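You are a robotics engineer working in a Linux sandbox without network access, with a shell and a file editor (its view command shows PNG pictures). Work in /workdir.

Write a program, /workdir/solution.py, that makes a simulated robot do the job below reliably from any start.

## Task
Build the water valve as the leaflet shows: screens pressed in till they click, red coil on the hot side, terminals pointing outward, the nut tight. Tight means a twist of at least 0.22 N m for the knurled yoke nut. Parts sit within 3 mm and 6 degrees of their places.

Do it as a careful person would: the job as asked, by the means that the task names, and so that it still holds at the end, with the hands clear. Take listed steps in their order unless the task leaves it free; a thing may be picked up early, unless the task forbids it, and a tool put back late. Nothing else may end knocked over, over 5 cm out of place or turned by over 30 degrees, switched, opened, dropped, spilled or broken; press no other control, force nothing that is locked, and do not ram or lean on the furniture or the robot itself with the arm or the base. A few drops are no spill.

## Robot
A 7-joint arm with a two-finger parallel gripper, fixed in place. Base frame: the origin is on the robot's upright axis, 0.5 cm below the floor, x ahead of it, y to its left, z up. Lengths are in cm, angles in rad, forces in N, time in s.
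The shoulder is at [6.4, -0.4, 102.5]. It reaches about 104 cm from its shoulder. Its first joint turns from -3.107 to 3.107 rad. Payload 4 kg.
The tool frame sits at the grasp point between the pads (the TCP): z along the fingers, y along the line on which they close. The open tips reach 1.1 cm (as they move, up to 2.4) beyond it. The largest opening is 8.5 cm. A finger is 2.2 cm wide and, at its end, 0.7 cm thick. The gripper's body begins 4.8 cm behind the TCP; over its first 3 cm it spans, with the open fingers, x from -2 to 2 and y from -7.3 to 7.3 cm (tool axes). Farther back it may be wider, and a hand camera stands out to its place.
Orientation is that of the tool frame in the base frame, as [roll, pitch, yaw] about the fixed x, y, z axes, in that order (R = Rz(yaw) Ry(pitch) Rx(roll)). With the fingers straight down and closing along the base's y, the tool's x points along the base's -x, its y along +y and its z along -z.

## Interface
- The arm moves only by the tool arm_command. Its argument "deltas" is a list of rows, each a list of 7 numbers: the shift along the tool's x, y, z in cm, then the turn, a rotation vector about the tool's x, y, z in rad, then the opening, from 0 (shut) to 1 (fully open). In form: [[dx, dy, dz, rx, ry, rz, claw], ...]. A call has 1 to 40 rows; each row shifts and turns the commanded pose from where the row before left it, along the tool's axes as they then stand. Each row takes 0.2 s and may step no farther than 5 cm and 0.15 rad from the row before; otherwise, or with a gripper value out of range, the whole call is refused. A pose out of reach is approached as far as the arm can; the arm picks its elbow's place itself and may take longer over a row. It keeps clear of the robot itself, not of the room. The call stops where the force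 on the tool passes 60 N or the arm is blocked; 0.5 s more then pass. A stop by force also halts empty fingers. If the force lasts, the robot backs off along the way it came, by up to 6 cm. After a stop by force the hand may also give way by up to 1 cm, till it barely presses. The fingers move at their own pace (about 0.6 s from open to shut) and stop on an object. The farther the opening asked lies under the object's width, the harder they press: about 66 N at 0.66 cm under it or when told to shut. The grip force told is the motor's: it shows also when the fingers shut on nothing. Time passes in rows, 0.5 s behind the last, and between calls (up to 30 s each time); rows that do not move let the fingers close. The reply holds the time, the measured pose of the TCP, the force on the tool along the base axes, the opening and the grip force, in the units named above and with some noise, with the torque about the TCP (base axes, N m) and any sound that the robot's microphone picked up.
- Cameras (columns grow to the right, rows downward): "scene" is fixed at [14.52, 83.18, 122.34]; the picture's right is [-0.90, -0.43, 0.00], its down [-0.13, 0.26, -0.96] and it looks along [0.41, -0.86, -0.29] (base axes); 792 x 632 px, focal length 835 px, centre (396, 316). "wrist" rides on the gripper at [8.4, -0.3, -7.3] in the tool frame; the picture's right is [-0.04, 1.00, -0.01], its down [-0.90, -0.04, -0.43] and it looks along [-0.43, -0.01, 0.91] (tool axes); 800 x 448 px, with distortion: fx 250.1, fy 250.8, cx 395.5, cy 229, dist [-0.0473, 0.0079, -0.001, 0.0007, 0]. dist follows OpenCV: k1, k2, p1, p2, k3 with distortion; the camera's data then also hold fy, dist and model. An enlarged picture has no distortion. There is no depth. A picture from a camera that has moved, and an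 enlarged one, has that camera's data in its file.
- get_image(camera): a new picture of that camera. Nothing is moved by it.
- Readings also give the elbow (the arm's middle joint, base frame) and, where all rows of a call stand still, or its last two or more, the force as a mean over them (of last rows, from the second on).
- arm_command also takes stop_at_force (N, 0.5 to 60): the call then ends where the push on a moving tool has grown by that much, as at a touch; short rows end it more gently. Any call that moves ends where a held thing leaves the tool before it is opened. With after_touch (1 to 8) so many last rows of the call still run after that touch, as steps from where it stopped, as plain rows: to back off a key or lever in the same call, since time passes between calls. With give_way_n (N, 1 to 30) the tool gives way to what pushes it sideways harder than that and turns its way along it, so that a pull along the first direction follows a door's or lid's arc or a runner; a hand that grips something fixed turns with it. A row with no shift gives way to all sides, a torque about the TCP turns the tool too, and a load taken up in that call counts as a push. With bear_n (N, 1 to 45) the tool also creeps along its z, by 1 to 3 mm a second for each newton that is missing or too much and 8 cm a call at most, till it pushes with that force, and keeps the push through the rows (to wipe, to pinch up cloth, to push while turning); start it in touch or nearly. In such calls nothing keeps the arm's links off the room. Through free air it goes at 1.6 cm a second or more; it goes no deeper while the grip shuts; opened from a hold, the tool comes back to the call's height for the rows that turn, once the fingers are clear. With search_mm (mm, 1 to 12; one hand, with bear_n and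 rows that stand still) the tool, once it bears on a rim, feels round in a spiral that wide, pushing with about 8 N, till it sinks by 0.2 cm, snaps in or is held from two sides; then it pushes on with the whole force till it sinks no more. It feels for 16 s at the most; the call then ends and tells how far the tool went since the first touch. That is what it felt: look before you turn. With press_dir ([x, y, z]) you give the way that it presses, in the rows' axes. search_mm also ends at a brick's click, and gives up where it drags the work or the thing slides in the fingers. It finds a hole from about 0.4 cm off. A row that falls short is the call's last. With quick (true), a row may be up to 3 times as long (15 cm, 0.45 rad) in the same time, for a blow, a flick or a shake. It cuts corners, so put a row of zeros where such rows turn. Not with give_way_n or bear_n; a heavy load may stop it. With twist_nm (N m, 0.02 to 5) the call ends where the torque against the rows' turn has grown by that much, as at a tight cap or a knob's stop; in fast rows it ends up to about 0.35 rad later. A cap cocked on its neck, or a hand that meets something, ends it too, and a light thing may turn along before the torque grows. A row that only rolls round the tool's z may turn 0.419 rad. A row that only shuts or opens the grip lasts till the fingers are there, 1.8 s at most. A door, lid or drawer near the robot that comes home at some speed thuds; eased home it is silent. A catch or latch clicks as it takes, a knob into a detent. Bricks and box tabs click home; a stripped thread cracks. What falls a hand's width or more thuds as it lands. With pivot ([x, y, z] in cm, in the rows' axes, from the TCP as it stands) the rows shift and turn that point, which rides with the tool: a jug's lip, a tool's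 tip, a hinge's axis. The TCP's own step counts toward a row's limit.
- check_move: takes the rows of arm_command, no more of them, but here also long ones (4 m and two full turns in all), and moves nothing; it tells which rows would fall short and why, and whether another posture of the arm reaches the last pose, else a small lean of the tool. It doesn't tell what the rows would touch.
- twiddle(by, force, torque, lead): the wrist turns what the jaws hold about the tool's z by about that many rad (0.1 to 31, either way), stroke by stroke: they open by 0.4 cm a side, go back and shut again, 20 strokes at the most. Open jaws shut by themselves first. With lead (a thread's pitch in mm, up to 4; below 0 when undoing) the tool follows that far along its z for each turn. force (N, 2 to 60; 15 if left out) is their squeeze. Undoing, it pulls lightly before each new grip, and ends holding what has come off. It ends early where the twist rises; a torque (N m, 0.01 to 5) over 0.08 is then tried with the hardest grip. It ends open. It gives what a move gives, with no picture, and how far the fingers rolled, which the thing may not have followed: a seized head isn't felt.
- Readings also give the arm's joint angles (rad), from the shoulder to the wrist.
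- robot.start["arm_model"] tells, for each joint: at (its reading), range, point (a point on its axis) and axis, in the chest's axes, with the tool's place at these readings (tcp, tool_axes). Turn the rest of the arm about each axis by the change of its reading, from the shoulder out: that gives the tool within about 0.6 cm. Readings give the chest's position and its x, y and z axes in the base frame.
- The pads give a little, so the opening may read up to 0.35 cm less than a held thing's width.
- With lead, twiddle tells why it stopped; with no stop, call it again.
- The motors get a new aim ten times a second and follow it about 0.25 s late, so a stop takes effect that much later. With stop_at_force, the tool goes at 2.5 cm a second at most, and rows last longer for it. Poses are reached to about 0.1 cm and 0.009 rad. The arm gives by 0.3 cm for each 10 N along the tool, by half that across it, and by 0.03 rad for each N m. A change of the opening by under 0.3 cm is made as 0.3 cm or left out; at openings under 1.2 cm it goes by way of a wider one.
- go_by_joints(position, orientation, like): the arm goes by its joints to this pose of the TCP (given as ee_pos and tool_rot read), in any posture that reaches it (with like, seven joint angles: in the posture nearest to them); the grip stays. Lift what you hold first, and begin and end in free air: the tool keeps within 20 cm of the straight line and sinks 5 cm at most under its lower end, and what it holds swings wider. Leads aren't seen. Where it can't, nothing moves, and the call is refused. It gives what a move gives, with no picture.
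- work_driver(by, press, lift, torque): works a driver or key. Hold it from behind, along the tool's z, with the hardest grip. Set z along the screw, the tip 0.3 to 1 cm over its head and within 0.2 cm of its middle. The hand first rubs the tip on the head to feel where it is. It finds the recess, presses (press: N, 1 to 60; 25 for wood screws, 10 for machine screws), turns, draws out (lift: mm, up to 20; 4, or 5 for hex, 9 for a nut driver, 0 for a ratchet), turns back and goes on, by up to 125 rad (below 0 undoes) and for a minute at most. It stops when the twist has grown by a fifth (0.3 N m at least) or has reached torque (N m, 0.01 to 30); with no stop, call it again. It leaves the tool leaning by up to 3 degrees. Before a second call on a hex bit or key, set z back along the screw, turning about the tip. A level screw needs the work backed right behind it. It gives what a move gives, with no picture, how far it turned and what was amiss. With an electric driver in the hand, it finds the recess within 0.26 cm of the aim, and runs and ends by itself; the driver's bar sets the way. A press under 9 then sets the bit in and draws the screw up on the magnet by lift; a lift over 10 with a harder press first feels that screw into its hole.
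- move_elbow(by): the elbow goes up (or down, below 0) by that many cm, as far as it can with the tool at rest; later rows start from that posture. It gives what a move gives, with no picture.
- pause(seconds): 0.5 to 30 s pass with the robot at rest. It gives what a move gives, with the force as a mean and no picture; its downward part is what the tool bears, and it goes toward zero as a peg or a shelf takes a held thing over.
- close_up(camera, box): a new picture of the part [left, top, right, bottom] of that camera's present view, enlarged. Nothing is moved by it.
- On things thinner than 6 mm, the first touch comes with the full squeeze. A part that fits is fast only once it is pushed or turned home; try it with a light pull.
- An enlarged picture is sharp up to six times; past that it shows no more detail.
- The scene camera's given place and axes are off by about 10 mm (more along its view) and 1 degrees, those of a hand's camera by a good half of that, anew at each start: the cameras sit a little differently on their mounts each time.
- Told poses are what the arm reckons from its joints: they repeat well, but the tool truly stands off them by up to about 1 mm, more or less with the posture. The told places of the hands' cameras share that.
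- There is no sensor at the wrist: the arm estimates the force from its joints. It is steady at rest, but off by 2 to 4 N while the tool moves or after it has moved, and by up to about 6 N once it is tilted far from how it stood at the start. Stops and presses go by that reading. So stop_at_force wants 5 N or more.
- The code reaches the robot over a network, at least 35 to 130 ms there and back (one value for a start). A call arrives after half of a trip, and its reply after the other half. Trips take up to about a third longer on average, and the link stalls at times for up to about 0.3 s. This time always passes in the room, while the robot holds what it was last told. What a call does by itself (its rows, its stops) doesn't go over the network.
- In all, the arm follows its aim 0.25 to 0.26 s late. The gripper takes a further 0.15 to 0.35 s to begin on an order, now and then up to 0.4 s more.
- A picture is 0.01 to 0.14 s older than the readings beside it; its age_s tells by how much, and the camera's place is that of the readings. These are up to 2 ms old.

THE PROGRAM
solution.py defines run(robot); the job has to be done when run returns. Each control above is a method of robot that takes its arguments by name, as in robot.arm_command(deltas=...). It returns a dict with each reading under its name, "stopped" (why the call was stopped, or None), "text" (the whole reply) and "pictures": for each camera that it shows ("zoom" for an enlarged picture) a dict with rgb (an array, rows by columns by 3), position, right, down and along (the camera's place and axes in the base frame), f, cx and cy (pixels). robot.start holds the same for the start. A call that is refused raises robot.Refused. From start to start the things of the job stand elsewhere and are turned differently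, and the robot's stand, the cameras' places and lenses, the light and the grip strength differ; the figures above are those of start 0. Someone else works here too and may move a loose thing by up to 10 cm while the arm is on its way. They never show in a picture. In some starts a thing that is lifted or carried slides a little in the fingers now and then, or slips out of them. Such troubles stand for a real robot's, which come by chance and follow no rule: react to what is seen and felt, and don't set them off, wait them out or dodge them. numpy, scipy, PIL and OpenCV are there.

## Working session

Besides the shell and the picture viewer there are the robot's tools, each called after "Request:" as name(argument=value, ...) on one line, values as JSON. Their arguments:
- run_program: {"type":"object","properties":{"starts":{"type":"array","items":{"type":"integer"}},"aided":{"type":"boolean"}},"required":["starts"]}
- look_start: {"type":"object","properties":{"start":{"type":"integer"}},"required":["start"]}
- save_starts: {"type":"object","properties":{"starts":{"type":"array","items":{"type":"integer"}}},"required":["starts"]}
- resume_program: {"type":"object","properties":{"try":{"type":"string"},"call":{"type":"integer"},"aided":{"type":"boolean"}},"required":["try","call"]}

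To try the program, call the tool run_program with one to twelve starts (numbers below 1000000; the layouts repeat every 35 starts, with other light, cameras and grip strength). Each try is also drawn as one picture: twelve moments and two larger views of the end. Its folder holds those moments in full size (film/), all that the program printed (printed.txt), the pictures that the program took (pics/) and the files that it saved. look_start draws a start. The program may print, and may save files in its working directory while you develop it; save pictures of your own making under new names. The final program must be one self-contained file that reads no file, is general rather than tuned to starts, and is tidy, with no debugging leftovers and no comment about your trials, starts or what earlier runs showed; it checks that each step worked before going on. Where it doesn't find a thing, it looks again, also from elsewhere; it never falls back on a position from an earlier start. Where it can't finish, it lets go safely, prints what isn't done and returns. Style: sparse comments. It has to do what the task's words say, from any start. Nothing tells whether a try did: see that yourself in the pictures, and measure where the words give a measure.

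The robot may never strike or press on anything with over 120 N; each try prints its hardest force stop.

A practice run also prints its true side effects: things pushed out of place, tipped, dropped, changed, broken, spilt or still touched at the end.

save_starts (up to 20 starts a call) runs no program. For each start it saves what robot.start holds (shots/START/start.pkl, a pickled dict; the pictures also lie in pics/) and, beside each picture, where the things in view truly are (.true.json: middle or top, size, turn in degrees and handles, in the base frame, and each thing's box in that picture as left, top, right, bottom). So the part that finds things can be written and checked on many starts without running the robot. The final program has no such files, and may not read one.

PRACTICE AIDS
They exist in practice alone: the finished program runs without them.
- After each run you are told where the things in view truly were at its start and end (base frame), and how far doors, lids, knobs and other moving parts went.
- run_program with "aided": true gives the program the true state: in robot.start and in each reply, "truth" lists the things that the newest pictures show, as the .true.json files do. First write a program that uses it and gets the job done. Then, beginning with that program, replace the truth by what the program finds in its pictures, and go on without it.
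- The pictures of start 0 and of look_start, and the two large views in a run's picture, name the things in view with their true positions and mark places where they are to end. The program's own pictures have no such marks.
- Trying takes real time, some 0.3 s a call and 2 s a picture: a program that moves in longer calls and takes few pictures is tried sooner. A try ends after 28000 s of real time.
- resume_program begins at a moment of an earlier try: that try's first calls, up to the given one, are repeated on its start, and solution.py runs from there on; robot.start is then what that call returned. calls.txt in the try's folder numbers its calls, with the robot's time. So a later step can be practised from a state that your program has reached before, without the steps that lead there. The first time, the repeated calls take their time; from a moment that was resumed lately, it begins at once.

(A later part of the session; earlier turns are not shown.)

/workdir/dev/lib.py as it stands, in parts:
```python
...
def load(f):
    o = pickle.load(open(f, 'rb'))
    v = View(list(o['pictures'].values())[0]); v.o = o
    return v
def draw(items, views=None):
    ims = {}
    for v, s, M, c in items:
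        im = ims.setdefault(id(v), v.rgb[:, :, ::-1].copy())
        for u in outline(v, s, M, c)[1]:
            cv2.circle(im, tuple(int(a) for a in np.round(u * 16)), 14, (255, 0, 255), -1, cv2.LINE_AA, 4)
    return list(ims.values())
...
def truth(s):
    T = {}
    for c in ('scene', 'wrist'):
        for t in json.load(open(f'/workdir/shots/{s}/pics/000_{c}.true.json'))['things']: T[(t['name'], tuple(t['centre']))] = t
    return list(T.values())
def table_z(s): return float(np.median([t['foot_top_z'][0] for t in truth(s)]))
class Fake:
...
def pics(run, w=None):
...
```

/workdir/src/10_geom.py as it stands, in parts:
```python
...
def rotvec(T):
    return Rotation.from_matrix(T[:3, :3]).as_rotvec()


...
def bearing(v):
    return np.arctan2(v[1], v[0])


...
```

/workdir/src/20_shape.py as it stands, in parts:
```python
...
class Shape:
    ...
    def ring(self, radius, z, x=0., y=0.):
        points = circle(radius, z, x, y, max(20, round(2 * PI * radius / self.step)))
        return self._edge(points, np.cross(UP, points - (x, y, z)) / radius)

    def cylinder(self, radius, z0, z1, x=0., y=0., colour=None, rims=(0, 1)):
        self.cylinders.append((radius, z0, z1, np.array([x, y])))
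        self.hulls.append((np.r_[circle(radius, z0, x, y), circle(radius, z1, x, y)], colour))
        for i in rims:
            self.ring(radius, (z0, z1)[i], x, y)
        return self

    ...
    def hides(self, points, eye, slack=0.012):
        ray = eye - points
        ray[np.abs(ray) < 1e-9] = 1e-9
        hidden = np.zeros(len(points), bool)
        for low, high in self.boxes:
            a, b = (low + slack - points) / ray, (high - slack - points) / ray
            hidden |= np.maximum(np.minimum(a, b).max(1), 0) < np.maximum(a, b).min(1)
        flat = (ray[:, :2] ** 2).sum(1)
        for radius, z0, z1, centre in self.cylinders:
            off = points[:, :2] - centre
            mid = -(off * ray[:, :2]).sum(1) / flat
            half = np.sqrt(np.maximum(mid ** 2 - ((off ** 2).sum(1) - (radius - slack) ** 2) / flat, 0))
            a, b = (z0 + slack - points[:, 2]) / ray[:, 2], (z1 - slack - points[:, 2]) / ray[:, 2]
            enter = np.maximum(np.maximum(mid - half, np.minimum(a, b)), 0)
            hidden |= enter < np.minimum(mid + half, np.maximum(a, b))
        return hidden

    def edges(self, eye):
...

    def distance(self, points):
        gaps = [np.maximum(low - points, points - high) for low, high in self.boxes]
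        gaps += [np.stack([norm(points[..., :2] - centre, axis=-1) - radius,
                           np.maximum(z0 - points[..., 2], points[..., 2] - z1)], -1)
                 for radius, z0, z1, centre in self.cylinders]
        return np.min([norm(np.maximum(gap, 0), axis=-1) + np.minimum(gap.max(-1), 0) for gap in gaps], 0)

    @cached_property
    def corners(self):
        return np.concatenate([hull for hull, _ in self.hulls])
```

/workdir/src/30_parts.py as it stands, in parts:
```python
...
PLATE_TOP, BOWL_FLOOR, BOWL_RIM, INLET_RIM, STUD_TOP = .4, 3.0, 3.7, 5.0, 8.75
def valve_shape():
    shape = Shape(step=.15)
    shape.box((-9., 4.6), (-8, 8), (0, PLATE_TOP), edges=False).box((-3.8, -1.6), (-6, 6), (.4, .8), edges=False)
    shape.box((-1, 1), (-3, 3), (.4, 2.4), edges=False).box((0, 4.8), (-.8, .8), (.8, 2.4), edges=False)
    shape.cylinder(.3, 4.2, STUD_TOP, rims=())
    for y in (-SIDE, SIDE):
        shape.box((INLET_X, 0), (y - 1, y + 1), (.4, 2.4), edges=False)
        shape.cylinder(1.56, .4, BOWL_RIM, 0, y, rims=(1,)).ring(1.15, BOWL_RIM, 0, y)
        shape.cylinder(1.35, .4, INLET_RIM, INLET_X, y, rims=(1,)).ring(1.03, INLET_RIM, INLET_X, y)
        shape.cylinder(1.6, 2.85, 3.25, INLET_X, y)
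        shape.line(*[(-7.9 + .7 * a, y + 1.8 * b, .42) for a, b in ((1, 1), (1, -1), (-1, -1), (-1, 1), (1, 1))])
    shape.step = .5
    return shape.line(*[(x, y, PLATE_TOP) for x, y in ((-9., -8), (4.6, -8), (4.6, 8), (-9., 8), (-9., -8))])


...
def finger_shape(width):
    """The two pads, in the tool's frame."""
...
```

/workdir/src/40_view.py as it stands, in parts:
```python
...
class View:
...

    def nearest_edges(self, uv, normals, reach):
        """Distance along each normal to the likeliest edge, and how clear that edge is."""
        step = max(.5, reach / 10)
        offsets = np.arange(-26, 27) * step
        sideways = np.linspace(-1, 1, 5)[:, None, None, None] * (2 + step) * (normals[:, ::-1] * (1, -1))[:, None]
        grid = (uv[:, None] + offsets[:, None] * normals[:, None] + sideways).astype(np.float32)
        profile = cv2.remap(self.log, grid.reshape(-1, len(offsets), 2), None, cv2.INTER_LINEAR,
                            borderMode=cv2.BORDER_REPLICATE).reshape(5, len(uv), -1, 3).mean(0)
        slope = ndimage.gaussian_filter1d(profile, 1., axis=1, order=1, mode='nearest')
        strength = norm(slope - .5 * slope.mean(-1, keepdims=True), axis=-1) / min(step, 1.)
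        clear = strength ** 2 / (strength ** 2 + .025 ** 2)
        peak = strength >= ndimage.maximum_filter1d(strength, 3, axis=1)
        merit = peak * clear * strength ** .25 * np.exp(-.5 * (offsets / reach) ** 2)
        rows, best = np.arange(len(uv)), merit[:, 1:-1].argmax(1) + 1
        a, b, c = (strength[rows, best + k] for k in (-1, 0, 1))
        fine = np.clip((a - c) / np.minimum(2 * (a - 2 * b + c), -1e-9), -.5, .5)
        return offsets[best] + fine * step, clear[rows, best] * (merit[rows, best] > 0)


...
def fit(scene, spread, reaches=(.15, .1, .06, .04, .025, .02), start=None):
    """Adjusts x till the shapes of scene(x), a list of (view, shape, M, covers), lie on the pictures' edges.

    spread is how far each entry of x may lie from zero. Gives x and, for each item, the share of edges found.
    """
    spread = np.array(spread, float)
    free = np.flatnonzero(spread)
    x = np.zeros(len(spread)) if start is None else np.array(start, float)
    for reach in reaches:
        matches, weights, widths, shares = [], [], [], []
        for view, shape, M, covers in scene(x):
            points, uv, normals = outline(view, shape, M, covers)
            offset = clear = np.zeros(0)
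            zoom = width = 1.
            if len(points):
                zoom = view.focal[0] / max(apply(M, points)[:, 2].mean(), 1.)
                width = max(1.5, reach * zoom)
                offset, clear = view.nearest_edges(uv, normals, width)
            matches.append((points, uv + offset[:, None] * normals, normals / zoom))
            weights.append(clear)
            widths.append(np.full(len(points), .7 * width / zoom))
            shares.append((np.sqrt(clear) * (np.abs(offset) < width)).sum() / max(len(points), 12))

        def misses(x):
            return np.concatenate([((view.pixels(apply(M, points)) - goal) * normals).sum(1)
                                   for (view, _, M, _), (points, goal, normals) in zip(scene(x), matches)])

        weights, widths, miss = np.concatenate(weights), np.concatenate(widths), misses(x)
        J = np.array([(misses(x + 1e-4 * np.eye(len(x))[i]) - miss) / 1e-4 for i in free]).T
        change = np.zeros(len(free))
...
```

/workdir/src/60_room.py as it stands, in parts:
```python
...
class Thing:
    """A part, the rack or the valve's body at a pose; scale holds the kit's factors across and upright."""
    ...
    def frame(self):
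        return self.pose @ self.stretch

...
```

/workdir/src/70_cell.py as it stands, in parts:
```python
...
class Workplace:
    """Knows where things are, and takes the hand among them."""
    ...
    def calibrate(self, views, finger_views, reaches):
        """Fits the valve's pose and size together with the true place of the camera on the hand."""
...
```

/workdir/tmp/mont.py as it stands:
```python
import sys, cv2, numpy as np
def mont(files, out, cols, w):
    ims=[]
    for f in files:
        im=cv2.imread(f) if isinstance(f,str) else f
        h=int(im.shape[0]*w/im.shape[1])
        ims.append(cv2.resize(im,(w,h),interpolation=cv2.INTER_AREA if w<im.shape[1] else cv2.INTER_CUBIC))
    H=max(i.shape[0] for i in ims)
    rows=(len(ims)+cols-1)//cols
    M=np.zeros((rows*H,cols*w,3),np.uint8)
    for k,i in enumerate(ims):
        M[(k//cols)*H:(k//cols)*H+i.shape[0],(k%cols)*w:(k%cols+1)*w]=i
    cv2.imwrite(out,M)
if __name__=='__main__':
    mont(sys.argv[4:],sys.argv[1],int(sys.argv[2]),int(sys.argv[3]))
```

```bash
cd /workdir && cat src/70_cell.py dev/lib.py dev/drv_log.py dev/drv_collect.py dev/build.sh
```

```text
# ---------------------------------------------------------------- getting about and looking

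class Workplace:
    """Knows where things are, and takes the hand among them."""

    def __init__(self, robot):
        self.robot, self.arm = robot, Arm(robot)
        self.lens = View(robot.start['pictures']['wrist'])
        self.told_mount = inv(self.arm.pose) @ self.lens.told
        self.fix = np.eye(4)
        self.table = Table(self.arm.shoulder, self.arm.pose[2, 3] - 32)
        self.valve = None
        self.loose, self.fitted = [], []
        self.held = None

    @property
    def mount(self):
        return self.told_mount @ self.fix

    def outward(self, place):
        return unit((place - self.arm.shoulder) * (1, 1, 0))

    def risk(self, poses, width, skip=(), held=None, margin=1.):
        """For each pose of the tool, how much too near the hand (and what it holds) comes to anything."""
        balls = hand_balls(width)
        if held is not None:
            balls = np.r_[balls, np.c_[apply(held.frame, held.shape.corners[::3]), np.zeros(len(held.shape.corners[::3]))]]
        points = np.concatenate([apply(T, balls[:, :3]) for T in poses])
        radii = np.tile(balls[:, 3], len(poses))
        lack = np.maximum(2 * margin + .5 - self.table.distance(points), self.table.z + np.minimum(radii - .45, .5) - points[:, 2])
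        for thing in [self.valve] * (self.valve is not None) + self.loose + self.fitted:
            near = norm(points - thing.middle, axis=1) < (20 if thing is self.valve else 13)
            if thing not in skip and near.any():
                room = margin * np.where(radii[near] > 1.2, 1., min(margin, 1.))
                lack[near] = np.maximum(lack[near], room - thing.distance(points[near]))
        return np.maximum(lack + radii, 0).reshape(len(poses), -1).max(1)

    def within_reach(self, T):
        for _ in range(60):
            if self.arm.slack(T) >= 0:
                break
            far = norm((T[:3, 3] - self.arm.links[2] * T[:3, 2] - self.arm.shoulder)) > 35
            T = frame(self.outward(T[:3, 3]) * (-1 if far else 1)) @ T
        return T

    def travel(self, goal):
        """Takes the safest of several ways to a pose in free air."""
        arm, best = self.arm, (np.inf, None)
        for height, radius in itertools.product((0, 13, 17, 22, 28, 35, 41), (None, 48, 36)):
            way = [self.within_reach(raised(T, max(self.table.z + height - T[2, 3], 0))) for T in (arm.aim, goal)]
            if radius:
                inner = [frame(self.outward(T[:3, 3]) * min(radius - norm((T[:3, 3] - arm.shoulder)[:2]), 0)) @ T for T in way]
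                way[1:1] = [self.within_reach(T) for T in inner]
            way = [T for T, later in zip(way, way[1:] + [goal]) if norm(T - later) > .5 and norm(T - arm.aim) > .5] + [goal]
            poses = [arm.aim]
            for T in way:
                poses += arm.between(poses[-1], T, step=2.)
            if len(poses) < best[0]:
                risk = self.risk(poses, arm.width, held=self.held, margin=2.)
                cost = len(poses) + 40 * (risk ** 2).sum() + 20 * sum(max(-arm.slack(T), 0) for T in poses[::2])
                best = min(best, (cost, way), key=lambda choice: choice[0])
        if arm.go(*best[1], step=4. if self.held is None else 3.) or norm(arm.pose[:3, 3] - goal[:3, 3]) > 1.5:
            raise Failed('the arm stopped on its way')

    def viewpoint(self, target, yaw, height):
        """A free pose that points the fingers at the target from about this height and yaw."""
        options = list(itertools.product((0, .3, -.3, .6, -.6, 1., -1., 1.5, -1.5, 2.2, -2.2), (0, .15, .3, .45, .6, .75, -.2),
                                         (0, .25, -.25), (0, 5)))
        out = self.outward(target)
        poses = [frame(target, lean * np.cross(out, UP) + aside * out) @ tool_pose((0, 0, height + more), yaw + turn)
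                 for turn, lean, aside, more in options]
        costs = np.abs(options) @ (1, 2, 2.5, .15) + 4 * self.risk(poses, self.arm.opening, margin=1.5)
        costs += [5 * max(-self.arm.slack(T), 0) + 50 * max(abs(self.arm.wind(T)) - 2.65, 0) for T in poses]
        return self.within_reach(poses[int(np.argmin(costs))])

    def overhead(self, radius, azimuth, height=49.):
        """The pose in which the camera looks straight down from there."""
        T = tool_pose((0, 0, 0), azimuth - PI, .45)
        eye = (*(self.arm.shoulder[:2] + radius * np.array([np.cos(azimuth), np.sin(azimuth)])), self.table.z + height)
        return self.within_reach(frame(eye - (T @ self.mount)[:3, 3]) @ T)

    def wide_view(self):
        view = View(self.robot.get_image(camera='wrist')['pictures']['wrist'])
        view.pose = view.told @ self.fix
        view.open = open_sight(view, self.mount, self.arm.width)
        return view

    def close_view(self, target, radius):
        """An enlarged picture of the ball of this radius round the target."""
        lens = self.lens
        middle = apply(inv(self.arm.pose @ self.mount), target)
        rim = lens.pixels(middle + radius * unit(np.cross(middle, circle(1, 0, n=12))))
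        half = np.minimum(max((np.ptp(rim, axis=0) / lens.size).max(), 1 / 6), .8) * lens.size / 2
        centre = np.clip((rim.min(0) + rim.max(0)) / 2, half, lens.size - half)
        box = [int(round(v)) for v in (*(centre - half), *(centre + half))]
        view = View(self.robot.close_up(camera='wrist', box=box)['pictures']['zoom'])
        view.pose = view.told @ self.fix
        view.width = self.arm.width
        return view

    def find_valve(self):
        arm, table = self.arm, self.table
        points = table.level(table.z, 4).reshape(-1, 3)
        points = points[norm((points - arm.shoulder)[:, :2], axis=1) < 80]
        ahead = arm.azimuth(np.average(points, 0, self.lens.sample(self.lens.colours['table'], points) + 1e-9))
        arm.opening = WIDEST
        arm.send([raised(arm.aim, 4.5)])
        views = []
        for radius, turn in ((56, -.3), (60, 0), (56, .3), (62, .7), (45, .2), (62, -.7)):
            arm.go(self.overhead(radius, ahead + turn))
            views.append(self.wide_view())
            if len(views) >= 3:
                table.find_height(views)
                try:
                    self.valve = table.find_valve(views)
                    return
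                except Failed:
                    pass
        raise Failed('the valve body was not found')

    def sweep(self):
        """Wide views, a few cm apart, from two arcs over the table."""
        ahead, views = self.arm.azimuth(self.valve.middle), []
        farthest = norm(((self.overhead(70, ahead) @ self.mount)[:3, 3] - self.arm.shoulder)[:2])
        for radius, turns in ((farthest, np.linspace(.8, -.8, 19)), (47, np.linspace(-.85, .85, 13))):
            for i, turn in enumerate(turns):
                self.arm.go(self.overhead(radius - 5 * (i % 2), ahead + turn))
                views.append(self.wide_view())
        return views

    def calibrate(self, views, finger_views, reaches):
        """Fits the valve's pose and size together with the true place of the camera on the hand."""
        valve = self.valve

        def valve_at(x):
            return Thing('valve', frame(x[6:9]) @ valve.pose @ spin(x[9]), np.add(valve.scale, x[10:12]))

        def scene(x):
            fix, body = frame(x[:3], x[3:6]), valve_at(x).frame
            items = [(view, valve.shape, inv(view.told @ fix @ frame((*x[12 + 2 * i:14 + 2 * i], 0))) @ body, ())
                     for i, view in enumerate(views)]
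            return items + [(view, shape, inv(self.told_mount @ fix), ()) for view, shape in fingers]

        fingers = [(view, finger_shape(view.width)) for view in finger_views]
        spread = [.5] * 3 + [.012] * 3 + [1, 1, 1, .1, .1, .06] + [.015] * (2 * len(views))
        start = np.r_[self.fix[:3, 3], rotvec(self.fix), np.zeros(len(spread) - 6)]
        x, shares = fit(scene, spread, reaches, start)
        self.fix, self.valve = frame(x[:3], x[3:6]), valve_at(x)
        self.table.z = self.valve.pose[2, 3]
        for view in views:
            view.pose = view.told @ self.fix
        return shares

import glob, pickle, sys, json, os
exec(compile(''.join(open(f).read() for f in sorted(glob.glob('/workdir/src/*.py'))), 'all_src', 'exec'))
sys.path.insert(0, '/workdir/tmp')
from mont import mont
np.set_printoptions(suppress=True, linewidth=200, precision=3)
def load(f):
    o = pickle.load(open(f, 'rb'))
    v = View(list(o['pictures'].values())[0]); v.o = o
    return v
def draw(items, views=None):
    ims = {}
    for v, s, M, c in items:
        im = ims.setdefault(id(v), v.rgb[:, :, ::-1].copy())
        for u in outline(v, s, M, c)[1]:
            cv2.circle(im, tuple(int(a) for a in np.round(u * 16)), 14, (255, 0, 255), -1, cv2.LINE_AA, 4)
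    return list(ims.values())
def tri(obs):
    A = np.zeros((3, 3)); b = np.zeros(3)
    for v, uv in obs:
        d = unit(v.on_level(uv, 0) - v.pose[:3, 3]); P = np.eye(3) - np.outer(d, d); A += P; b += P @ v.pose[:3, 3]
    return np.linalg.solve(A, b)
def truth(s):
    T = {}
    for c in ('scene', 'wrist'):
        for t in json.load(open(f'/workdir/shots/{s}/pics/000_{c}.true.json'))['things']: T[(t['name'], tuple(t['centre']))] = t
    return list(T.values())
def table_z(s): return float(np.median([t['foot_top_z'][0] for t in truth(s)]))
class Fake:
    def __init__(s, run):
        s.start = pickle.load(open(run + '/start.pkl', 'rb')); s.start['pictures'] = {'wrist': rawpic(run + '/pics/000_wrist.png')}
def rawpic(f):
    return dict(json.load(open(f[:-4] + '.json')), rgb=cv2.imread(f)[:, :, ::-1])
def pics(run, w=None):
    P = pickle.load(open(run + '/pics.pkl', 'rb')); F = sorted(glob.glob(run + '/pics/*.png'), key=lambda f: int(os.path.basename(f).split('_')[0]))[2:]
    assert len(P) == len(F), (len(P), len(F))
    V = []
    for p, f in zip(P, F):
        v = View(rawpic(f)); v.__dict__.update(p); v.file = f; V.append(v)
        if w is not None:
            v.pose = v.told @ w.fix
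            if v.dist.any(): v.open = open_sight(v, w.mount, v.width)
    return V
import time as _t
np.set_printoptions(suppress=True, linewidth=220, precision=3)
_log = open('log.txt', 'w')
def log(*a): print(*a, file=_log, flush=True)
class Spy:
    def __init__(s, r): s.r = r; s.start = r.start; s.n = 0; s.tag = ''; s.truth = r.start.get('truth'); s.last = r.start; pickle.dump({k: v for k, v in r.start.items() if k != 'pictures'}, open('start.pkl', 'wb')); s.pics = []
    def __getattr__(s, name):
        def call(**kw):
            s.n += 1
            try: o = getattr(s.r, name)(**kw)
            except s.r.Refused as e:
                log('#', s.n, name, 'REFUSED', e); raise
            if o.get('pictures'):
                s.truth = o.get('truth'); s.pics.append(dict(n=s.n, tag=s.tag, truth=s.truth, width=s.last['grip_width'], pos=s.last['ee_pos'])); pickle.dump(s.pics, open('pics.pkl', 'wb'))
                log('#', s.n, 'PIC', len(s.pics) - 1, name, s.tag)
            elif 'ee_pos' in o:
                s.last = o
                known = ('time', 'ee_pos', 'tool_rot', 'force', 'torque', 'grip_', 'joint', 'elbow', 'chest', 'mean')
                extra = [l for l in o['text'].split('\n') if not l.startswith(known)]
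                log('#', s.n, name[:7], len(kw.get('deltas', ())), {k: v for k, v in kw.items() if k != 'deltas'} or '', o['time'], o['ee_pos'], 'F', o['force'], 'Tz', o['torque'][2], 'w', o['grip_width'], o['grip_force'], 'q7', o['joint angles'][6], 'el', round(o['elbow'][2]), *extra)
            return o
        return s.r.Refused if name == 'Refused' else call
def run(robot):
    r = Spy(robot); w = Workplace(r)
    r.tag = 'first'; w.find_valve(); log(w.table.z, w.valve.pose, w.valve.scale)
    pickle.dump((w.table.z, w.valve.pose, w.valve.scale), open('valve0.pkl', 'wb'))
    c = apply(w.valve.frame, (-2.2, 0, 2))
    r.tag = 'valve'; w.close_view(c, 11)
    r.tag = 'sweep'; V = w.sweep()
    T = {}
    for p in r.pics:
        for t in p['truth']: T[t['name'], round(t['centre'][0]), round(t['centre'][1])] = t
    t0 = _t.time(); w.table.map_heights(V); w.table.map_obstacles([w.valve]); log('stereo', _t.time() - t0)
    az = w.arm.azimuth(c); r.tag = 'valve'; w.arm.opening = 8.5
    for yaw, h in ((-PI, 28), (-.6, 20), (-PI / 2, 17), (-1.5 * PI, 17), (.6, 20)):
        w.travel(w.viewpoint(c, az + yaw, h)); w.close_view(c, 7.5 * w.valve.scale[0])
    seen = set()
    for t in T.values():
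        if t['name'] in seen or t['name'] not in ('diaphragm', 'plunger', 'plunger guide', 'red coil', 'blue coil', 'coil yoke', 'inlet screen', 'knurled yoke nut'): continue
        P = np.array(t['centre']); az = w.arm.azimuth(P); r.tag = t['name']; w.arm.opening = 4.5
        for yaw in (-1.3, -PI, -5.):
            w.travel(w.viewpoint(P, az + yaw, 10)); w.close_view(P, 5.5 if 'yoke' in t['name'][-4:] else 3.3); r.pics[-1]['aim'] = t
        if not seen:
            r.tag = 'finger'
            for op in (4.5, 1.5):
                w.arm.grip(op); w.close_view(apply(w.arm.pose, (0, 0, 1.5)), 2)
        seen.add(t['name'])
    pickle.dump(r.pics, open('pics.pkl', 'wb'))
#!/bin/sh
cd /workdir; cat src/*.py > solution.py
if [ -n "$1" ]; then echo "import pickle" >> solution.py; for f in "$@"; do cat dev/drv_$f.py >> solution.py; done; fi
python3 -m py_compile solution.py
```

```bash
cd /workdir && cat tmp/t6.py tmp/t2.py tmp/mont.py; python3 - <<'E'
exec(open('dev/lib.py').read())
for s in (2,8,12,20,27):
    V=pics(f'runs/008_start{s}')
    print(s,[(i,v.tag) for i,v in enumerate(V) if v.tag not in('sweep',)])
V=pics('runs/008_start8')
for v in V:
    if hasattr(v,'aim'): print(v.aim)
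E
```

```text
exec(open('/workdir/dev/lib.py').read())
import time
out=[]
for s in (2,8,12,20,27):
    run=f'runs/008_start{s}'; w=Workplace(Fake(run)); V=pics(run,w)
    z,pose,sc=pickle.load(open(run+'/valve0.pkl','rb')); w.table.z=z; w.valve=Thing('valve',pose,sc)
    VV=[v for v in V if v.tag=='valve']; FV=[v for v in V if v.tag=='finger']
    tr=truth(s); yk=[t for t in tr if t['name']=='coil yoke'][0]['size'][0]/8.8; gz=[t for t in tr if t['name']=='plunger guide'][0]['size'][2]/5.5
    def rep(sh): print(s,w.fix[:3,3],rotvec(w.fix)*1000,w.valve.pose[:3,3]-(0,0,table_z(s)),round(bearing(w.valve.pose[:,0]),3),w.valve.scale/np.array((yk,gz)),np.round(sh,2))
    rep(0)
    rep(w.calibrate(VV,[],(.8,.6,.45,.35,.25,.2,.15,.1,.07,.05)))
    rep(w.calibrate(VV,[],(.07,.05,.04,.03,.02,.02)))
    for v in FV:
        x,sh=fit(lambda x:[(v,finger_shape(v.width),inv(w.mount)@frame(x),())],[.0,.2,.2]); x2,sh=fit(lambda x:[(v,finger_shape(v.width),inv(w.mount)@frame(x),())],[.2,.2,.2]); print('   finger',v.width,x,x2,sh)
    pickle.dump((w.fix,w.valve.pose,w.valve.scale),open(run+'/cal.pkl','wb'))
    V=pics(run,w); SV=[v for v in V if v.tag=='sweep']; tb=w.table
    t0=time.time(); tb.map_heights(SV); H0=tb.heights; tb.map_obstacles([w.valve]); print('   t',time.time()-t0)
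    b,sh=tb.flatten(SV,tb.z+.8); m=(255*(1-b.sum(0)/np.maximum(sh.sum(0),1))).astype(np.uint8)
    H=cv2.resize(np.clip(H0*8,0,255).astype(np.uint8),None,fx=2,fy=2,interpolation=0)
    im=np.where(H[...,None]>0,cv2.applyColorMap(H,cv2.COLORMAP_JET),m[...,None]).astype(np.uint8)
    out.append(im[::-1,::-1][:260,40:480])
mont(out,'tmp/m.jpg',3,600)
exec(open('/workdir/dev/lib.py').read())
V=[load(f) for f in sorted(glob.glob('runs/006_start3/*.pkl'))][4:15]
body=Shape()
for y in (-3,3):
    body.cylinder(1.5,.4,3.55,0,y).cylinder(1.33,.4,4.8,-5.15,y).box((-5,0),(y-1,y+1),(.4,2.4))
body.cylinder(.3,3,8.6).box((0,4.7),(-.8,.8),(.8,2.4)).box((-1,1),(-3,3),(.4,2.4))
F={}
def ring(r,z): return Shape().ring(r,z,0,0)
# name: shape, list of offsets, spreads (dx,dy,dz,sx,sy)
F['dot']=(ring(.2,3.0),0); F['bowl_in']=(ring(1.18,3.7),0); F['bowl_out']=(ring(1.5,3.7),0)
F['in_in']=(ring(1.05,4.95),-5.15);F['in_out']=(ring(1.33,4.95),-5.15);F['band']=(Shape().cylinder(1.58,2.8,3.2),-5.15)
plate=Shape(.25).line((-6.7,-8,.4),(6.7,-8,.4),(6.7,8,.4),(-6.7,8,.4),(-6.7,-8,.4))
label=Shape().line((-.7,-1.8,.4),(.7,-1.8,.4),(.7,1.8,.4),(-.7,1.8,.4),(-.7,-1.8,.4))
stud=Shape().cylinder(.3,4.2,8.7,rims=(1,))
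F['label']=(label,-7.8)
names=list(F)+['plate','stud']
def scene(x):
    T=frame(np.array([61.445,9.49,81.4])+x[6:9],(0,0,.12+x[9]))@np.diag([1.08,1.08,1.055,1]); out=[]
    fix=frame(np.array([0.056,-0.208,0.021])+x[:3],np.array([0.017,-0.013,-0.013])+x[3:6])
    Ls=[]
    for j,n in enumerate(names):
        q=x[12+5*j:17+5*j]
        S=np.diag([1+q[3],1+q[3]+q[4],1,1])
        if n in F:
            for s in (-1,1): Ls.append((F[n][0],frame((F[n][1]+q[0],s*(3+q[1]),q[2]))@S,n))
        else: Ls.append((plate if n=='plate' else stud,frame(q[:3]+((-2.2,0,0) if n=='plate' else 0))@S,n))
    for i,v in enumerate(V):
        e=x[12+5*len(names)+3*i:][:3]
        M=np.diag([1+x[10],1+x[10]+x[11],1,1])@inv(v.told@fix@frame(e))@T
        for sh,L,n in Ls: out.append((v,sh,M@L,[] if n in('dot','stud') else [(body,M)]))
    return out
for fs in (0,.02):
  sp=[.5]*3+[.02]*3+[.3,.3,0,.02,fs,fs/4]
  for n in names: sp+={'dot':[0,.1,.2,.2,0],'plate':[.1,.1,.2,.02,.02],'label':[.1,.1,.2,.05,.05],'stud':[.1,.1,.3,.2,0]}.get(n,[.1,.1,.2,.05,0])
  sp+=[.02]*(3*len(V))
  x,sh=fit(scene,sp,(.1,.08,.06,.04,.03,.02,.02))
  print(x[:3]+[0.056,-0.208,0.021],x[3:6]+[0.017,-0.013,-0.013],x[6:10],x[10:12]*100)
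  for j,n in enumerate(names): print(n,x[12+5*j:17+5*j])
  print(x[12+5*len(names):].reshape(-1,3).T); print(sh.reshape(len(V),-1).mean(0))
I=draw(scene(x)); mont([I[i] for i in (2,8,9,10)],'tmp/m.jpg',2,800)
import sys, cv2, numpy as np
def mont(files, out, cols, w):
    ims=[]
    for f in files:
        im=cv2.imread(f) if isinstance(f,str) else f
        h=int(im.shape[0]*w/im.shape[1])
        ims.append(cv2.resize(im,(w,h),interpolation=cv2.INTER_AREA if w<im.shape[1] else cv2.INTER_CUBIC))
    H=max(i.shape[0] for i in ims)
    rows=(len(ims)+cols-1)//cols
    M=np.zeros((rows*H,cols*w,3),np.uint8)
    for k,i in enumerate(ims):
        M[(k//cols)*H:(k//cols)*H+i.shape[0],(k%cols)*w:(k%cols+1)*w]=i
    cv2.imwrite(out,M)
if __name__=='__main__':
    mont(sys.argv[4:],sys.argv[1],int(sys.argv[2]),int(sys.argv[3]))
2 [(0, 'first'), (1, 'first'), (2, 'first'), (3, 'valve'), (36, 'valve'), (37, 'valve'), (38, 'valve'), (39, 'valve'), (40, 'valve'), (41, 'diaphragm'), (42, 'diaphragm'), (43, 'diaphragm'), (44, 'finger'), (45, 'finger'), (46, 'plunger'), (47, 'plunger'), (48, 'plunger'), (49, 'plunger guide'), (50, 'plunger guide'), (51, 'plunger guide'), (52, 'red coil'), (53, 'red coil'), (54, 'red coil'), (55, 'blue coil'), (56, 'blue coil'), (57, 'blue coil'), (58, 'coil yoke'), (59, 'coil yoke'), (60, 'coil yoke'), (61, 'inlet screen'), (62, 'inlet screen'), (63, 'inlet screen'), (64, 'knurled yoke nut'), (65, 'knurled yoke nut'), (66, 'knurled yoke nut')]
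8 [(0, 'first'), (1, 'first'), (2, 'first'), (3, 'valve'), (36, 'valve'), (37, 'valve'), (38, 'valve'), (39, 'valve'), (40, 'valve'), (41, 'diaphragm'), (42, 'diaphragm'), (43, 'diaphragm'), (44, 'finger'), (45, 'finger'), (46, 'plunger'), (47, 'plunger'), (48, 'plunger'), (49, 'plunger guide'), (50, 'plunger guide'), (51, 'plunger guide'), (52, 'red coil'), (53, 'red coil'), (54, 'red coil'), (55, 'blue coil'), (56, 'blue coil'), (57, 'blue coil'), (58, 'coil yoke'), (59, 'coil yoke'), (60, 'coil yoke'), (61, 'inlet screen'), (62, 'inlet screen'), (63, 'inlet screen'), (64, 'knurled yoke nut'), (65, 'knurled yoke nut'), (66, 'knurled yoke nut')]
12 [(0, 'first'), (1, 'first'), (2, 'first'), (3, 'valve'), (36, 'valve'), (37, 'valve'), (38, 'valve'), (39, 'valve'), (40, 'valve'), (41, 'diaphragm'), (42, 'diaphragm'), (43, 'diaphragm'), (44, 'finger'), (45, 'finger'), (46, 'plunger'), (47, 'plunger'), (48, 'plunger'), (49, 'plunger guide'), (50, 'plunger guide'), (51, 'plunger guide'), (52, 'red coil'), (53, 'red coil'), (54, 'red coil'), (55, 'blue coil'), (56, 'blue coil'), (57, 'blue coil'), (58, 'coil yoke'), (59, 'coil yoke'), (60, 'coil yoke'), (61, 'inlet screen'), (62, 'inlet screen'), (63, 'inlet screen'), (64, 'knurled yoke nut'), (65, 'knurled yoke nut'), (66, 'knurled yoke nut')]
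20 [(0, 'first'), (1, 'first'), (2, 'first'), (3, 'valve'), (36, 'valve'), (37, 'valve'), (38, 'valve'), (39, 'valve'), (40, 'valve'), (41, 'diaphragm'), (42, 'diaphragm'), (43, 'diaphragm'), (44, 'finger'), (45, 'finger'), (46, 'plunger'), (47, 'plunger'), (48, 'plunger'), (49, 'plunger guide'), (50, 'plunger guide'), (51, 'plunger guide'), (52, 'red coil'), (53, 'red coil'), (54, 'red coil'), (55, 'blue coil'), (56, 'blue coil'), (57, 'blue coil'), (58, 'coil yoke'), (59, 'coil yoke'), (60, 'coil yoke'), (61, 'inlet screen'), (62, 'inlet screen'), (63, 'inlet screen'), (64, 'knurled yoke nut'), (65, 'knurled yoke nut'), (66, 'knurled yoke nut')]
27 [(0, 'first'), (1, 'first'), (2, 'first'), (3, 'valve'), (36, 'valve'), (37, 'valve'), (38, 'valve'), (39, 'valve'), (40, 'valve'), (41, 'diaphragm'), (42, 'diaphragm'), (43, 'diaphragm'), (44, 'finger'), (45, 'finger'), (46, 'plunger'), (47, 'plunger'), (48, 'plunger'), (49, 'plunger guide'), (50, 'plunger guide'), (51, 'plunger guide'), (52, 'red coil'), (53, 'red coil'), (54, 'red coil'), (55, 'blue coil'), (56, 'blue coil'), (57, 'blue coil'), (58, 'coil yoke'), (59, 'coil yoke'), (60, 'coil yoke'), (61, 'inlet screen'), (62, 'inlet screen'), (63, 'inlet screen'), (64, 'knurled yoke nut'), (65, 'knurled yoke nut'), (66, 'knurled yoke nut')]
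{'name': 'diaphragm', 'centre': [46.2, 39.1, 74.6], 'size': [2.3, 2.3, 1.7], 'yaw': 97.0, 'tilt': 0, 'foot_top_z': [73.8, 75.5]}
{'name': 'diaphragm', 'centre': [46.2, 39.1, 74.6], 'size': [2.3, 2.3, 1.7], 'yaw': 97.0, 'tilt': 0, 'foot_top_z': [73.8, 75.5]}
{'name': 'diaphragm', 'centre': [46.2, 39.1, 74.6], 'size': [2.3, 2.3, 1.7], 'yaw': 97.0, 'tilt': 0, 'foot_top_z': [73.8, 75.5]}
{'name': 'plunger', 'centre': [64.5, 21.6, 75.6], 'size': [0.7, 0.7, 2.8], 'yaw': 108.0, 'tilt': 0, 'foot_top_z': [74.2, 77.0]}
{'name': 'plunger', 'centre': [64.5, 21.6, 75.6], 'size': [0.7, 0.7, 2.8], 'yaw': 108.0, 'tilt': 0, 'foot_top_z': [74.2, 77.0]}
{'name': 'plunger', 'centre': [64.5, 21.6, 75.6], 'size': [0.7, 0.7, 2.8], 'yaw': 108.0, 'tilt': 0, 'foot_top_z': [74.2, 77.0]}
{'name': 'plunger guide', 'centre': [43.1, 10.1, 76.5], 'size': [2.3, 2.3, 5.4], 'yaw': -167.0, 'tilt': 0, 'foot_top_z': [73.8, 79.2]}
{'name': 'plunger guide', 'centre': [43.1, 10.1, 76.5], 'size': [2.3, 2.3, 5.4], 'yaw': -167.0, 'tilt': 0, 'foot_top_z': [73.8, 79.2]}
{'name': 'plunger guide', 'centre': [43.1, 10.1, 76.5], 'size': [2.3, 2.3, 5.4], 'yaw': -167.0, 'tilt': 0, 'foot_top_z': [73.8, 79.2]}
{'name': 'red coil', 'centre': [54.3, -4.6, 75.5], 'size': [4.8, 3.0, 2.6], 'yaw': -178.0, 'tilt': 0, 'foot_top_z': [74.2, 76.8]}
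{'name': 'red coil', 'centre': [54.3, -4.6, 75.5], 'size': [4.8, 3.0, 2.6], 'yaw': -178.0, 'tilt': 0, 'foot_top_z': [74.2, 76.8]}
{'name': 'red coil', 'centre': [54.3, -4.6, 75.5], 'size': [4.8, 3.0, 2.6], 'yaw': -178.0, 'tilt': 0, 'foot_top_z': [74.2, 76.8]}
{'name': 'blue coil', 'centre': [56.9, 22.7, 75.1], 'size': [4.8, 3.0, 2.6], 'yaw': 149.0, 'tilt': 0, 'foot_top_z': [73.8, 76.4]}
{'name': 'blue coil', 'centre': [56.9, 22.7, 75.1], 'size': [4.8, 3.0, 2.6], 'yaw': 149.0, 'tilt': 0, 'foot_top_z': [73.8, 76.4]}
{'name': 'blue coil', 'centre': [56.9, 22.7, 75.1], 'size': [4.8, 3.0, 2.6], 'yaw': 149.0, 'tilt': 0, 'foot_top_z': [73.8, 76.4]}
{'name': 'coil yoke', 'centre': [58.9, -29.7, 74.4], 'size': [9.3, 2.8, 1.1], 'yaw': -75.0, 'tilt': 0, 'foot_top_z': [73.8, 74.9]}
{'name': 'coil yoke', 'centre': [58.9, -29.7, 74.4], 'size': [9.3, 2.8, 1.1], 'yaw': -75.0, 'tilt': 0, 'foot_top_z': [73.8, 74.9]}
{'name': 'coil yoke', 'centre': [58.9, -29.7, 74.4], 'size': [9.3, 2.8, 1.1], 'yaw': -75.0, 'tilt': 0, 'foot_top_z': [73.8, 74.9]}
{'name': 'inlet screen', 'centre': [46.7, -0.5, 74.8], 'size': [2.1, 2.1, 2.0], 'yaw': 56.0, 'tilt': 0, 'foot_top_z': [73.8, 75.8]}
{'name': 'inlet screen', 'centre': [46.7, -0.5, 74.8], 'size': [2.1, 2.1, 2.0], 'yaw': 56.0, 'tilt': 0, 'foot_top_z': [73.8, 75.8]}
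{'name': 'inlet screen', 'centre': [46.7, -0.5, 74.8], 'size': [2.1, 2.1, 2.0], 'yaw': 56.0, 'tilt': 0, 'foot_top_z': [73.8, 75.8]}
{'name': 'knurled yoke nut', 'centre': [51.8, -13.7, 75.0], 'size': [3.0, 3.0, 2.5], 'yaw': 179.0, 'tilt': 0, 'foot_top_z': [73.8, 76.3]}
{'name': 'knurled yoke nut', 'centre': [51.8, -13.7, 75.0], 'size': [3.0, 3.0, 2.5], 'yaw': 179.0, 'tilt': 0, 'foot_top_z': [73.8, 76.3]}
{'name': 'knurled yoke nut', 'centre': [51.8, -13.7, 75.0], 'size': [3.0, 3.0, 2.5], 'yaw': 179.0, 'tilt': 0, 'foot_top_z': [73.8, 76.3]}
```

View /workdir/start0/pics/000_scene.png

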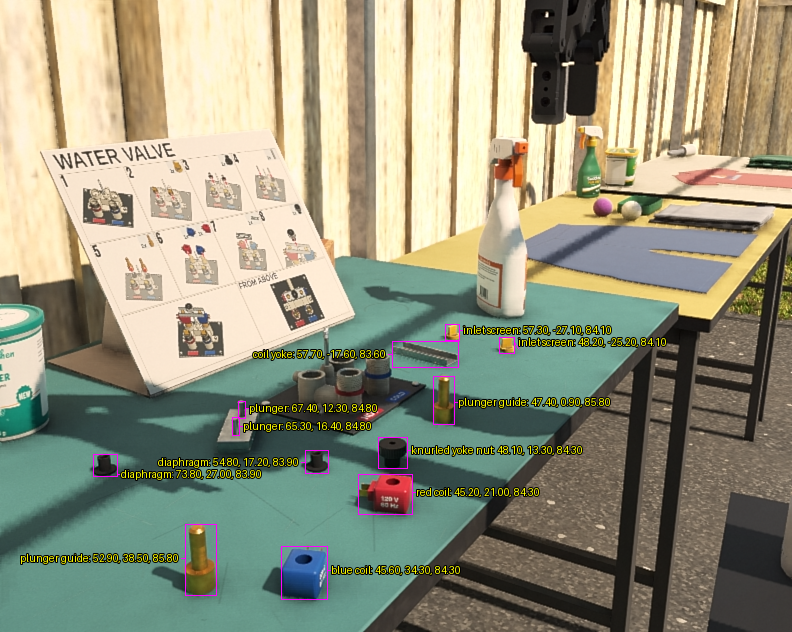

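```bash
cd /workdir && cat > tmp/t7.py <<'E'
exec(open('/workdir/dev/lib.py').read())
out=[]
for s in (2,12,27):
    run=f'runs/008_start{s}'; w=Workplace(Fake(run)); V=pics(run,w)
    z,pose,sc=pickle.load(open(run+'/valve0.pkl','rb')); w.table.z=z; w.valve=Thing('valve',pose,sc)
    VV=[v for v in V if v.tag=='valve']
    I=draw([(v,w.valve.shape,inv(v.pose)@w.valve.frame,()) for v in VV])
    out+=[I[0],I[2],I[3]]
mont(out,'tmp/m.jpg',3,600)
E
python3 tmp/t7.py
```

```text
(no output)
```

View /workdir/tmp/m.jpg

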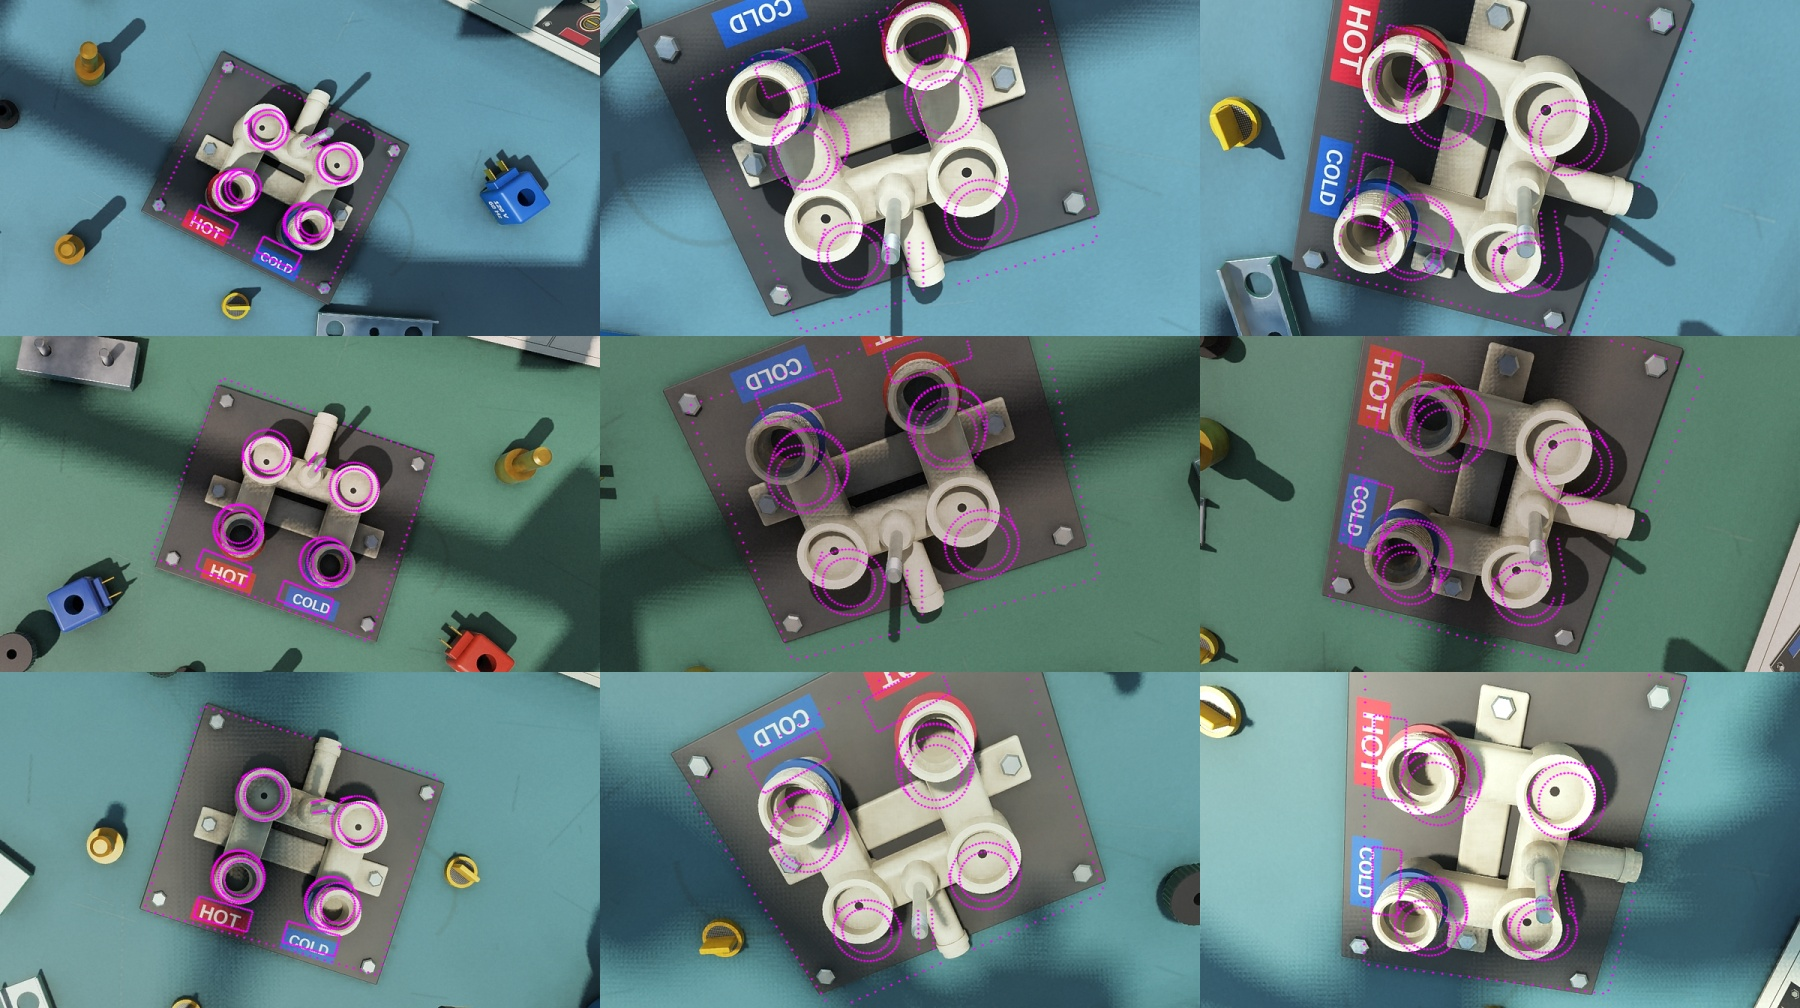

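```bash
cd /workdir && python3 - <<'E'
import re
p='src/20_shape.py'; s=open(p).read()
s=s.replace('''    def cylinder(self, radius, z0, z1, x=0., y=0., colour=None, rims=(0, 1)):
        self.cylinders.append((radius, z0, z1, np.array([x, y])))''','''    def cylinder(self, radius, z0, z1, x=0., y=0., colour=None, rims=(0, 1), bore=0.):
        self.cylinders.append((radius, z0, z1, np.array([x, y]), bore))''')
s=s.replace('''        for radius, z0, z1, centre in self.cylinders:
            off = points[:, :2] - centre
            mid = -(off * ray[:, :2]).sum(1) / flat
            half = np.sqrt(np.maximum(mid ** 2 - ((off ** 2).sum(1) - (radius - slack) ** 2) / flat, 0))
            a, b = (z0 + slack - points[:, 2]) / ray[:, 2], (z1 - slack - points[:, 2]) / ray[:, 2]
            enter = np.maximum(np.maximum(mid - half, np.minimum(a, b)), 0)
            hidden |= enter < np.minimum(mid + half, np.maximum(a, b))
''','''        for radius, z0, z1, centre, bore in self.cylinders:
            off = points[:, :2] - centre
            mid = -(off * ray[:, :2]).sum(1) / flat
            outer, inner = (np.sqrt(np.maximum(mid ** 2 - ((off ** 2).sum(1) - r ** 2) / flat, 0))
                            for r in (radius - slack, bore + slack))
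            a, b = (z0 + slack - points[:, 2]) / ray[:, 2], (z1 - slack - points[:, 2]) / ray[:, 2]
            enter = np.maximum(np.maximum(mid - outer, np.minimum(a, b)), 0)
            leave = np.minimum(mid + outer, np.maximum(a, b))
            hidden |= (enter < leave) & ((enter < mid - inner) | (leave > mid + inner))
''')
s=s.replace('for radius, z0, z1, centre in self.cylinders','for radius, z0, z1, centre, _ in self.cylinders')
open(p,'w').write(s)

p='src/30_parts.py'; s=open(p).read()
s=s.replace("        shape.cylinder(1.56, .4, BOWL_RIM, 0, y, rims=(1,)).ring(1.15, BOWL_RIM, 0, y)\n",
"        shape.cylinder(1.56, .4, BOWL_RIM, 0, y, rims=(1,), bore=1.15).ring(1.15, BOWL_RIM, 0, y).ring(.167, BOWL_FLOOR, 0, y)\n")
open(p,'w').write(s)

p='src/40_view.py'; s=open(p).read()
s=s.replace('''    def nearest_edges(self''','''    @cached_property
    def grain(self):
        """The direction of the edge at each pixel, as a complex number of twice the angle."""
        z = ((cv2.Sobel(self.log, -1, 1, 0) + 1j * cv2.Sobel(self.log, -1, 0, 1)) ** 2).sum(-1)
        return (z / (np.abs(z) + .3 ** 2)).astype(np.complex64)

    def best_overlay(self, uv, normals, reach, step):
        """Shifts, turns and scales an outline as a whole to where it lies best on the edges."""
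        grain = cv2.GaussianBlur(self.grain.view(np.float32).reshape(*self.grain.shape, 2), (0, 0), .7 * step)
        grain = np.pad(grain[..., 0] + 1j * grain[..., 1], 1)
        line = np.arange(-int(reach / step), int(reach / step) + 1) * step
        shifts = (line[:, None] + 1j * line).ravel()
        points, every = uv @ (1, 1j), len(uv) // 250 + 1
        middle, facing = points.mean(), (normals @ (1, -1j))[::every] ** 2
        notch = 1.2 * step / max(np.std(points), step)
        sizes, turns = (np.arange(-int(most / notch), int(most / notch) + 1) * notch for most in (.14, .05))
        best = (-np.inf, points)
        for factor in np.exp(sizes[:, None] + 1j * turns).ravel():
            if abs(factor - 1) * np.std(points) < .5 * reach:
                moved = middle + (points - middle) * factor
                at = moved[::every] + shifts[:, None]
                u, v = (np.clip(a + 1.5, 0, n + 1).astype(int) for a, n in zip((at.real, at.imag), self.size))
                scores = (grain[v, u] @ facing).real * (1 - .15 * np.abs(shifts / reach) ** 2)
                best = max(best, (scores.max(), moved + shifts[scores.argmax()]), key=lambda b: b[0])
        return np.c_[best[1].real, best[1].imag]

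    def nearest_edges(self''')
s=s.replace('''                width = max(1.5, reach * zoom)
                offset, clear = view.nearest_edges(uv, normals, width)
''','''                width = max(1.5, reach * zoom)
                offset, clear = view.nearest_edges(uv, normals, width)
                if reach > .25:
                    offset = ((view.best_overlay(uv, normals, width, max(.09 * zoom, 1.)) - uv) * normals).sum(1)
                    clear = np.ones(len(uv))
''')
s=s.replace('''    spread is how far each entry of x may lie from zero. Gives x and, for each item, the share of edges found.
''','''    spread is how far each entry of x may lie from zero, reaches how far edges are sought in each round.
    Gives x and, for each item, the share of edges found.
''')
open(p,'w').write(s)
E
cat > tmp/t6.py <<'E'
exec(open('/workdir/dev/lib.py').read())
import time
out=[]
for s in (2,8,12,20,27):
    run=f'runs/008_start{s}'; w=Workplace(Fake(run)); V=pics(run,w)
    z,pose,sc=pickle.load(open(run+'/valve0.pkl','rb')); w.table.z=z; w.valve=Thing('valve',pose,sc)
    VV=[v for v in V if v.tag=='valve']; FV=[v for v in V if v.tag=='finger']
    tr=truth(s); yk=[t for t in tr if t['name']=='coil yoke'][0]['size'][0]/8.8; gz=[t for t in tr if t['name']=='plunger guide'][0]['size'][2]/5.5
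    def rep(sh): print(s,w.fix[:3,3],rotvec(w.fix)*1000,w.valve.pose[:3,3]-(0,0,table_z(s)),round(bearing(w.valve.pose[:,0]),3),w.valve.scale/np.array((yk,gz)),np.round(sh,2))
    t0=time.time()
    rep(w.calibrate(VV,[],(3,3,1.5,.6)))
    rep(w.calibrate(VV,[],(.2,.15,.1,.07,.05,.04,.03,.02,.02))); print(time.time()-t0,yk,gz)
    for v in FV:
        x,sh=fit(lambda x:[(v,finger_shape(v.width),inv(w.mount)@frame(x),())],[.0,.2,.2]); x2,sh=fit(lambda x:[(v,finger_shape(v.width),inv(w.mount)@frame(x),())],[.2,.2,.2]); print('   finger',v.width,x,x2,sh)
    pickle.dump((w.fix,w.valve.pose,w.valve.scale),open(run+'/cal.pkl','wb'))
    I=draw([(v,w.valve.shape,inv(v.pose)@w.valve.frame,()) for v in VV]); out.append(I[3])
mont(out[:4],'tmp/m.jpg',2,800)
E
python3 tmp/t6.py
```

```text
2 [0.067 0.55  0.324] [-6.338  3.058 -1.233] [67.577 14.582  0.149] -0.001 [0.999 0.996] [1. 1. 1. 1. 1. 1.]
2 [0.065 0.533 0.451] [-5.432  3.281  1.292] [67.591 14.57  -0.039] -0.006 [1.001 1.037] [0.95 0.93 0.92 0.87 0.9  0.91]
7.991573810577393 0.9090909090909091 1.0
   finger 4.52 [ 0.     0.028 -0.113] [ 0.021  0.029 -0.13 ] [0.965]
   finger 1.52 [ 0.     0.027 -0.105] [ 0.035  0.03  -0.156] [0.987]
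8 [-0.117  0.49   0.62 ] [ -1.675  -5.086 -10.303] [64.589 -2.555  0.08 ] -0.076 [1.013 1.011] [1. 1. 1. 1. 1. 1.]
8 [-0.188  0.66   0.7  ] [ 3.421 -2.674 -6.318] [64.571 -2.549  0.106] -0.077 [1.002 1.047] [0.86 0.87 0.88 0.86 0.89 0.89]
12.679461002349854 1.0568181818181819 0.9818181818181819
   finger 4.52 [ 0.     0.034 -0.103] [ 0.009  0.034 -0.112] [0.985]
   finger 1.53 [ 0.     0.033 -0.107] [-0.002  0.033 -0.104] [0.991]
12 [0.221 0.444 0.936] [0.427 0.522 3.247] [66.902 14.441 -0.279] 0.035 [1.031 1.093] [1. 1. 1. 1. 1. 1.]
12 [0.183 0.316 1.685] [-1.392  2.49  -1.739] [66.868 14.497 -0.167] 0.046 [1.006 1.028] [0.96 0.94 0.93 0.92 0.94 0.93]
10.425584077835083 0.9772727272727272 0.890909090909091
   finger 4.51 [ 0.    -0.011  0.019] [ 0.081 -0.026 -0.05 ] [0.978]
   finger 1.51 [ 0.    -0.037  0.033] [ 0.107 -0.023 -0.103] [0.993]
20 [0.354 0.061 0.498] [-2.068  5.192  2.408] [63.441  3.483 -0.424] -0.02 [1.009 1.027] [1. 1. 1. 1. 1. 1.]
20 [0.434 0.254 0.577] [1.367 2.454 3.703] [63.432  3.465 -0.183] -0.03 [1.005 1.048] [0.9  0.87 0.89 0.89 0.88 0.89]
11.114312887191772 1.0 0.9636363636363636
   finger 4.52 [0.    0.01  0.059] [0.047 0.002 0.006] [0.994]
   finger 1.52 [0.    0.001 0.06 ] [ 0.078 -0.001 -0.044] [0.992]
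27 [-0.195  0.254 -0.243] [-7.467 -2.088  2.856] [62.958 10.967 -0.559] 0.089 [1.008 1.028] [1. 1. 1. 1. 1. 1.]
27 [-0.269  0.405 -0.276] [-6.579  2.125 -6.869] [62.94  10.951 -0.199] 0.093 [0.999 1.043] [0.95 0.89 0.89 0.91 0.91 0.92]
11.621511697769165 1.0681818181818181 0.9818181818181819
   finger 4.53 [0.    0.043 0.12 ] [0.017 0.043 0.104] [0.993]
   finger 1.52 [0.    0.044 0.118] [0.06  0.043 0.034] [0.991]
```

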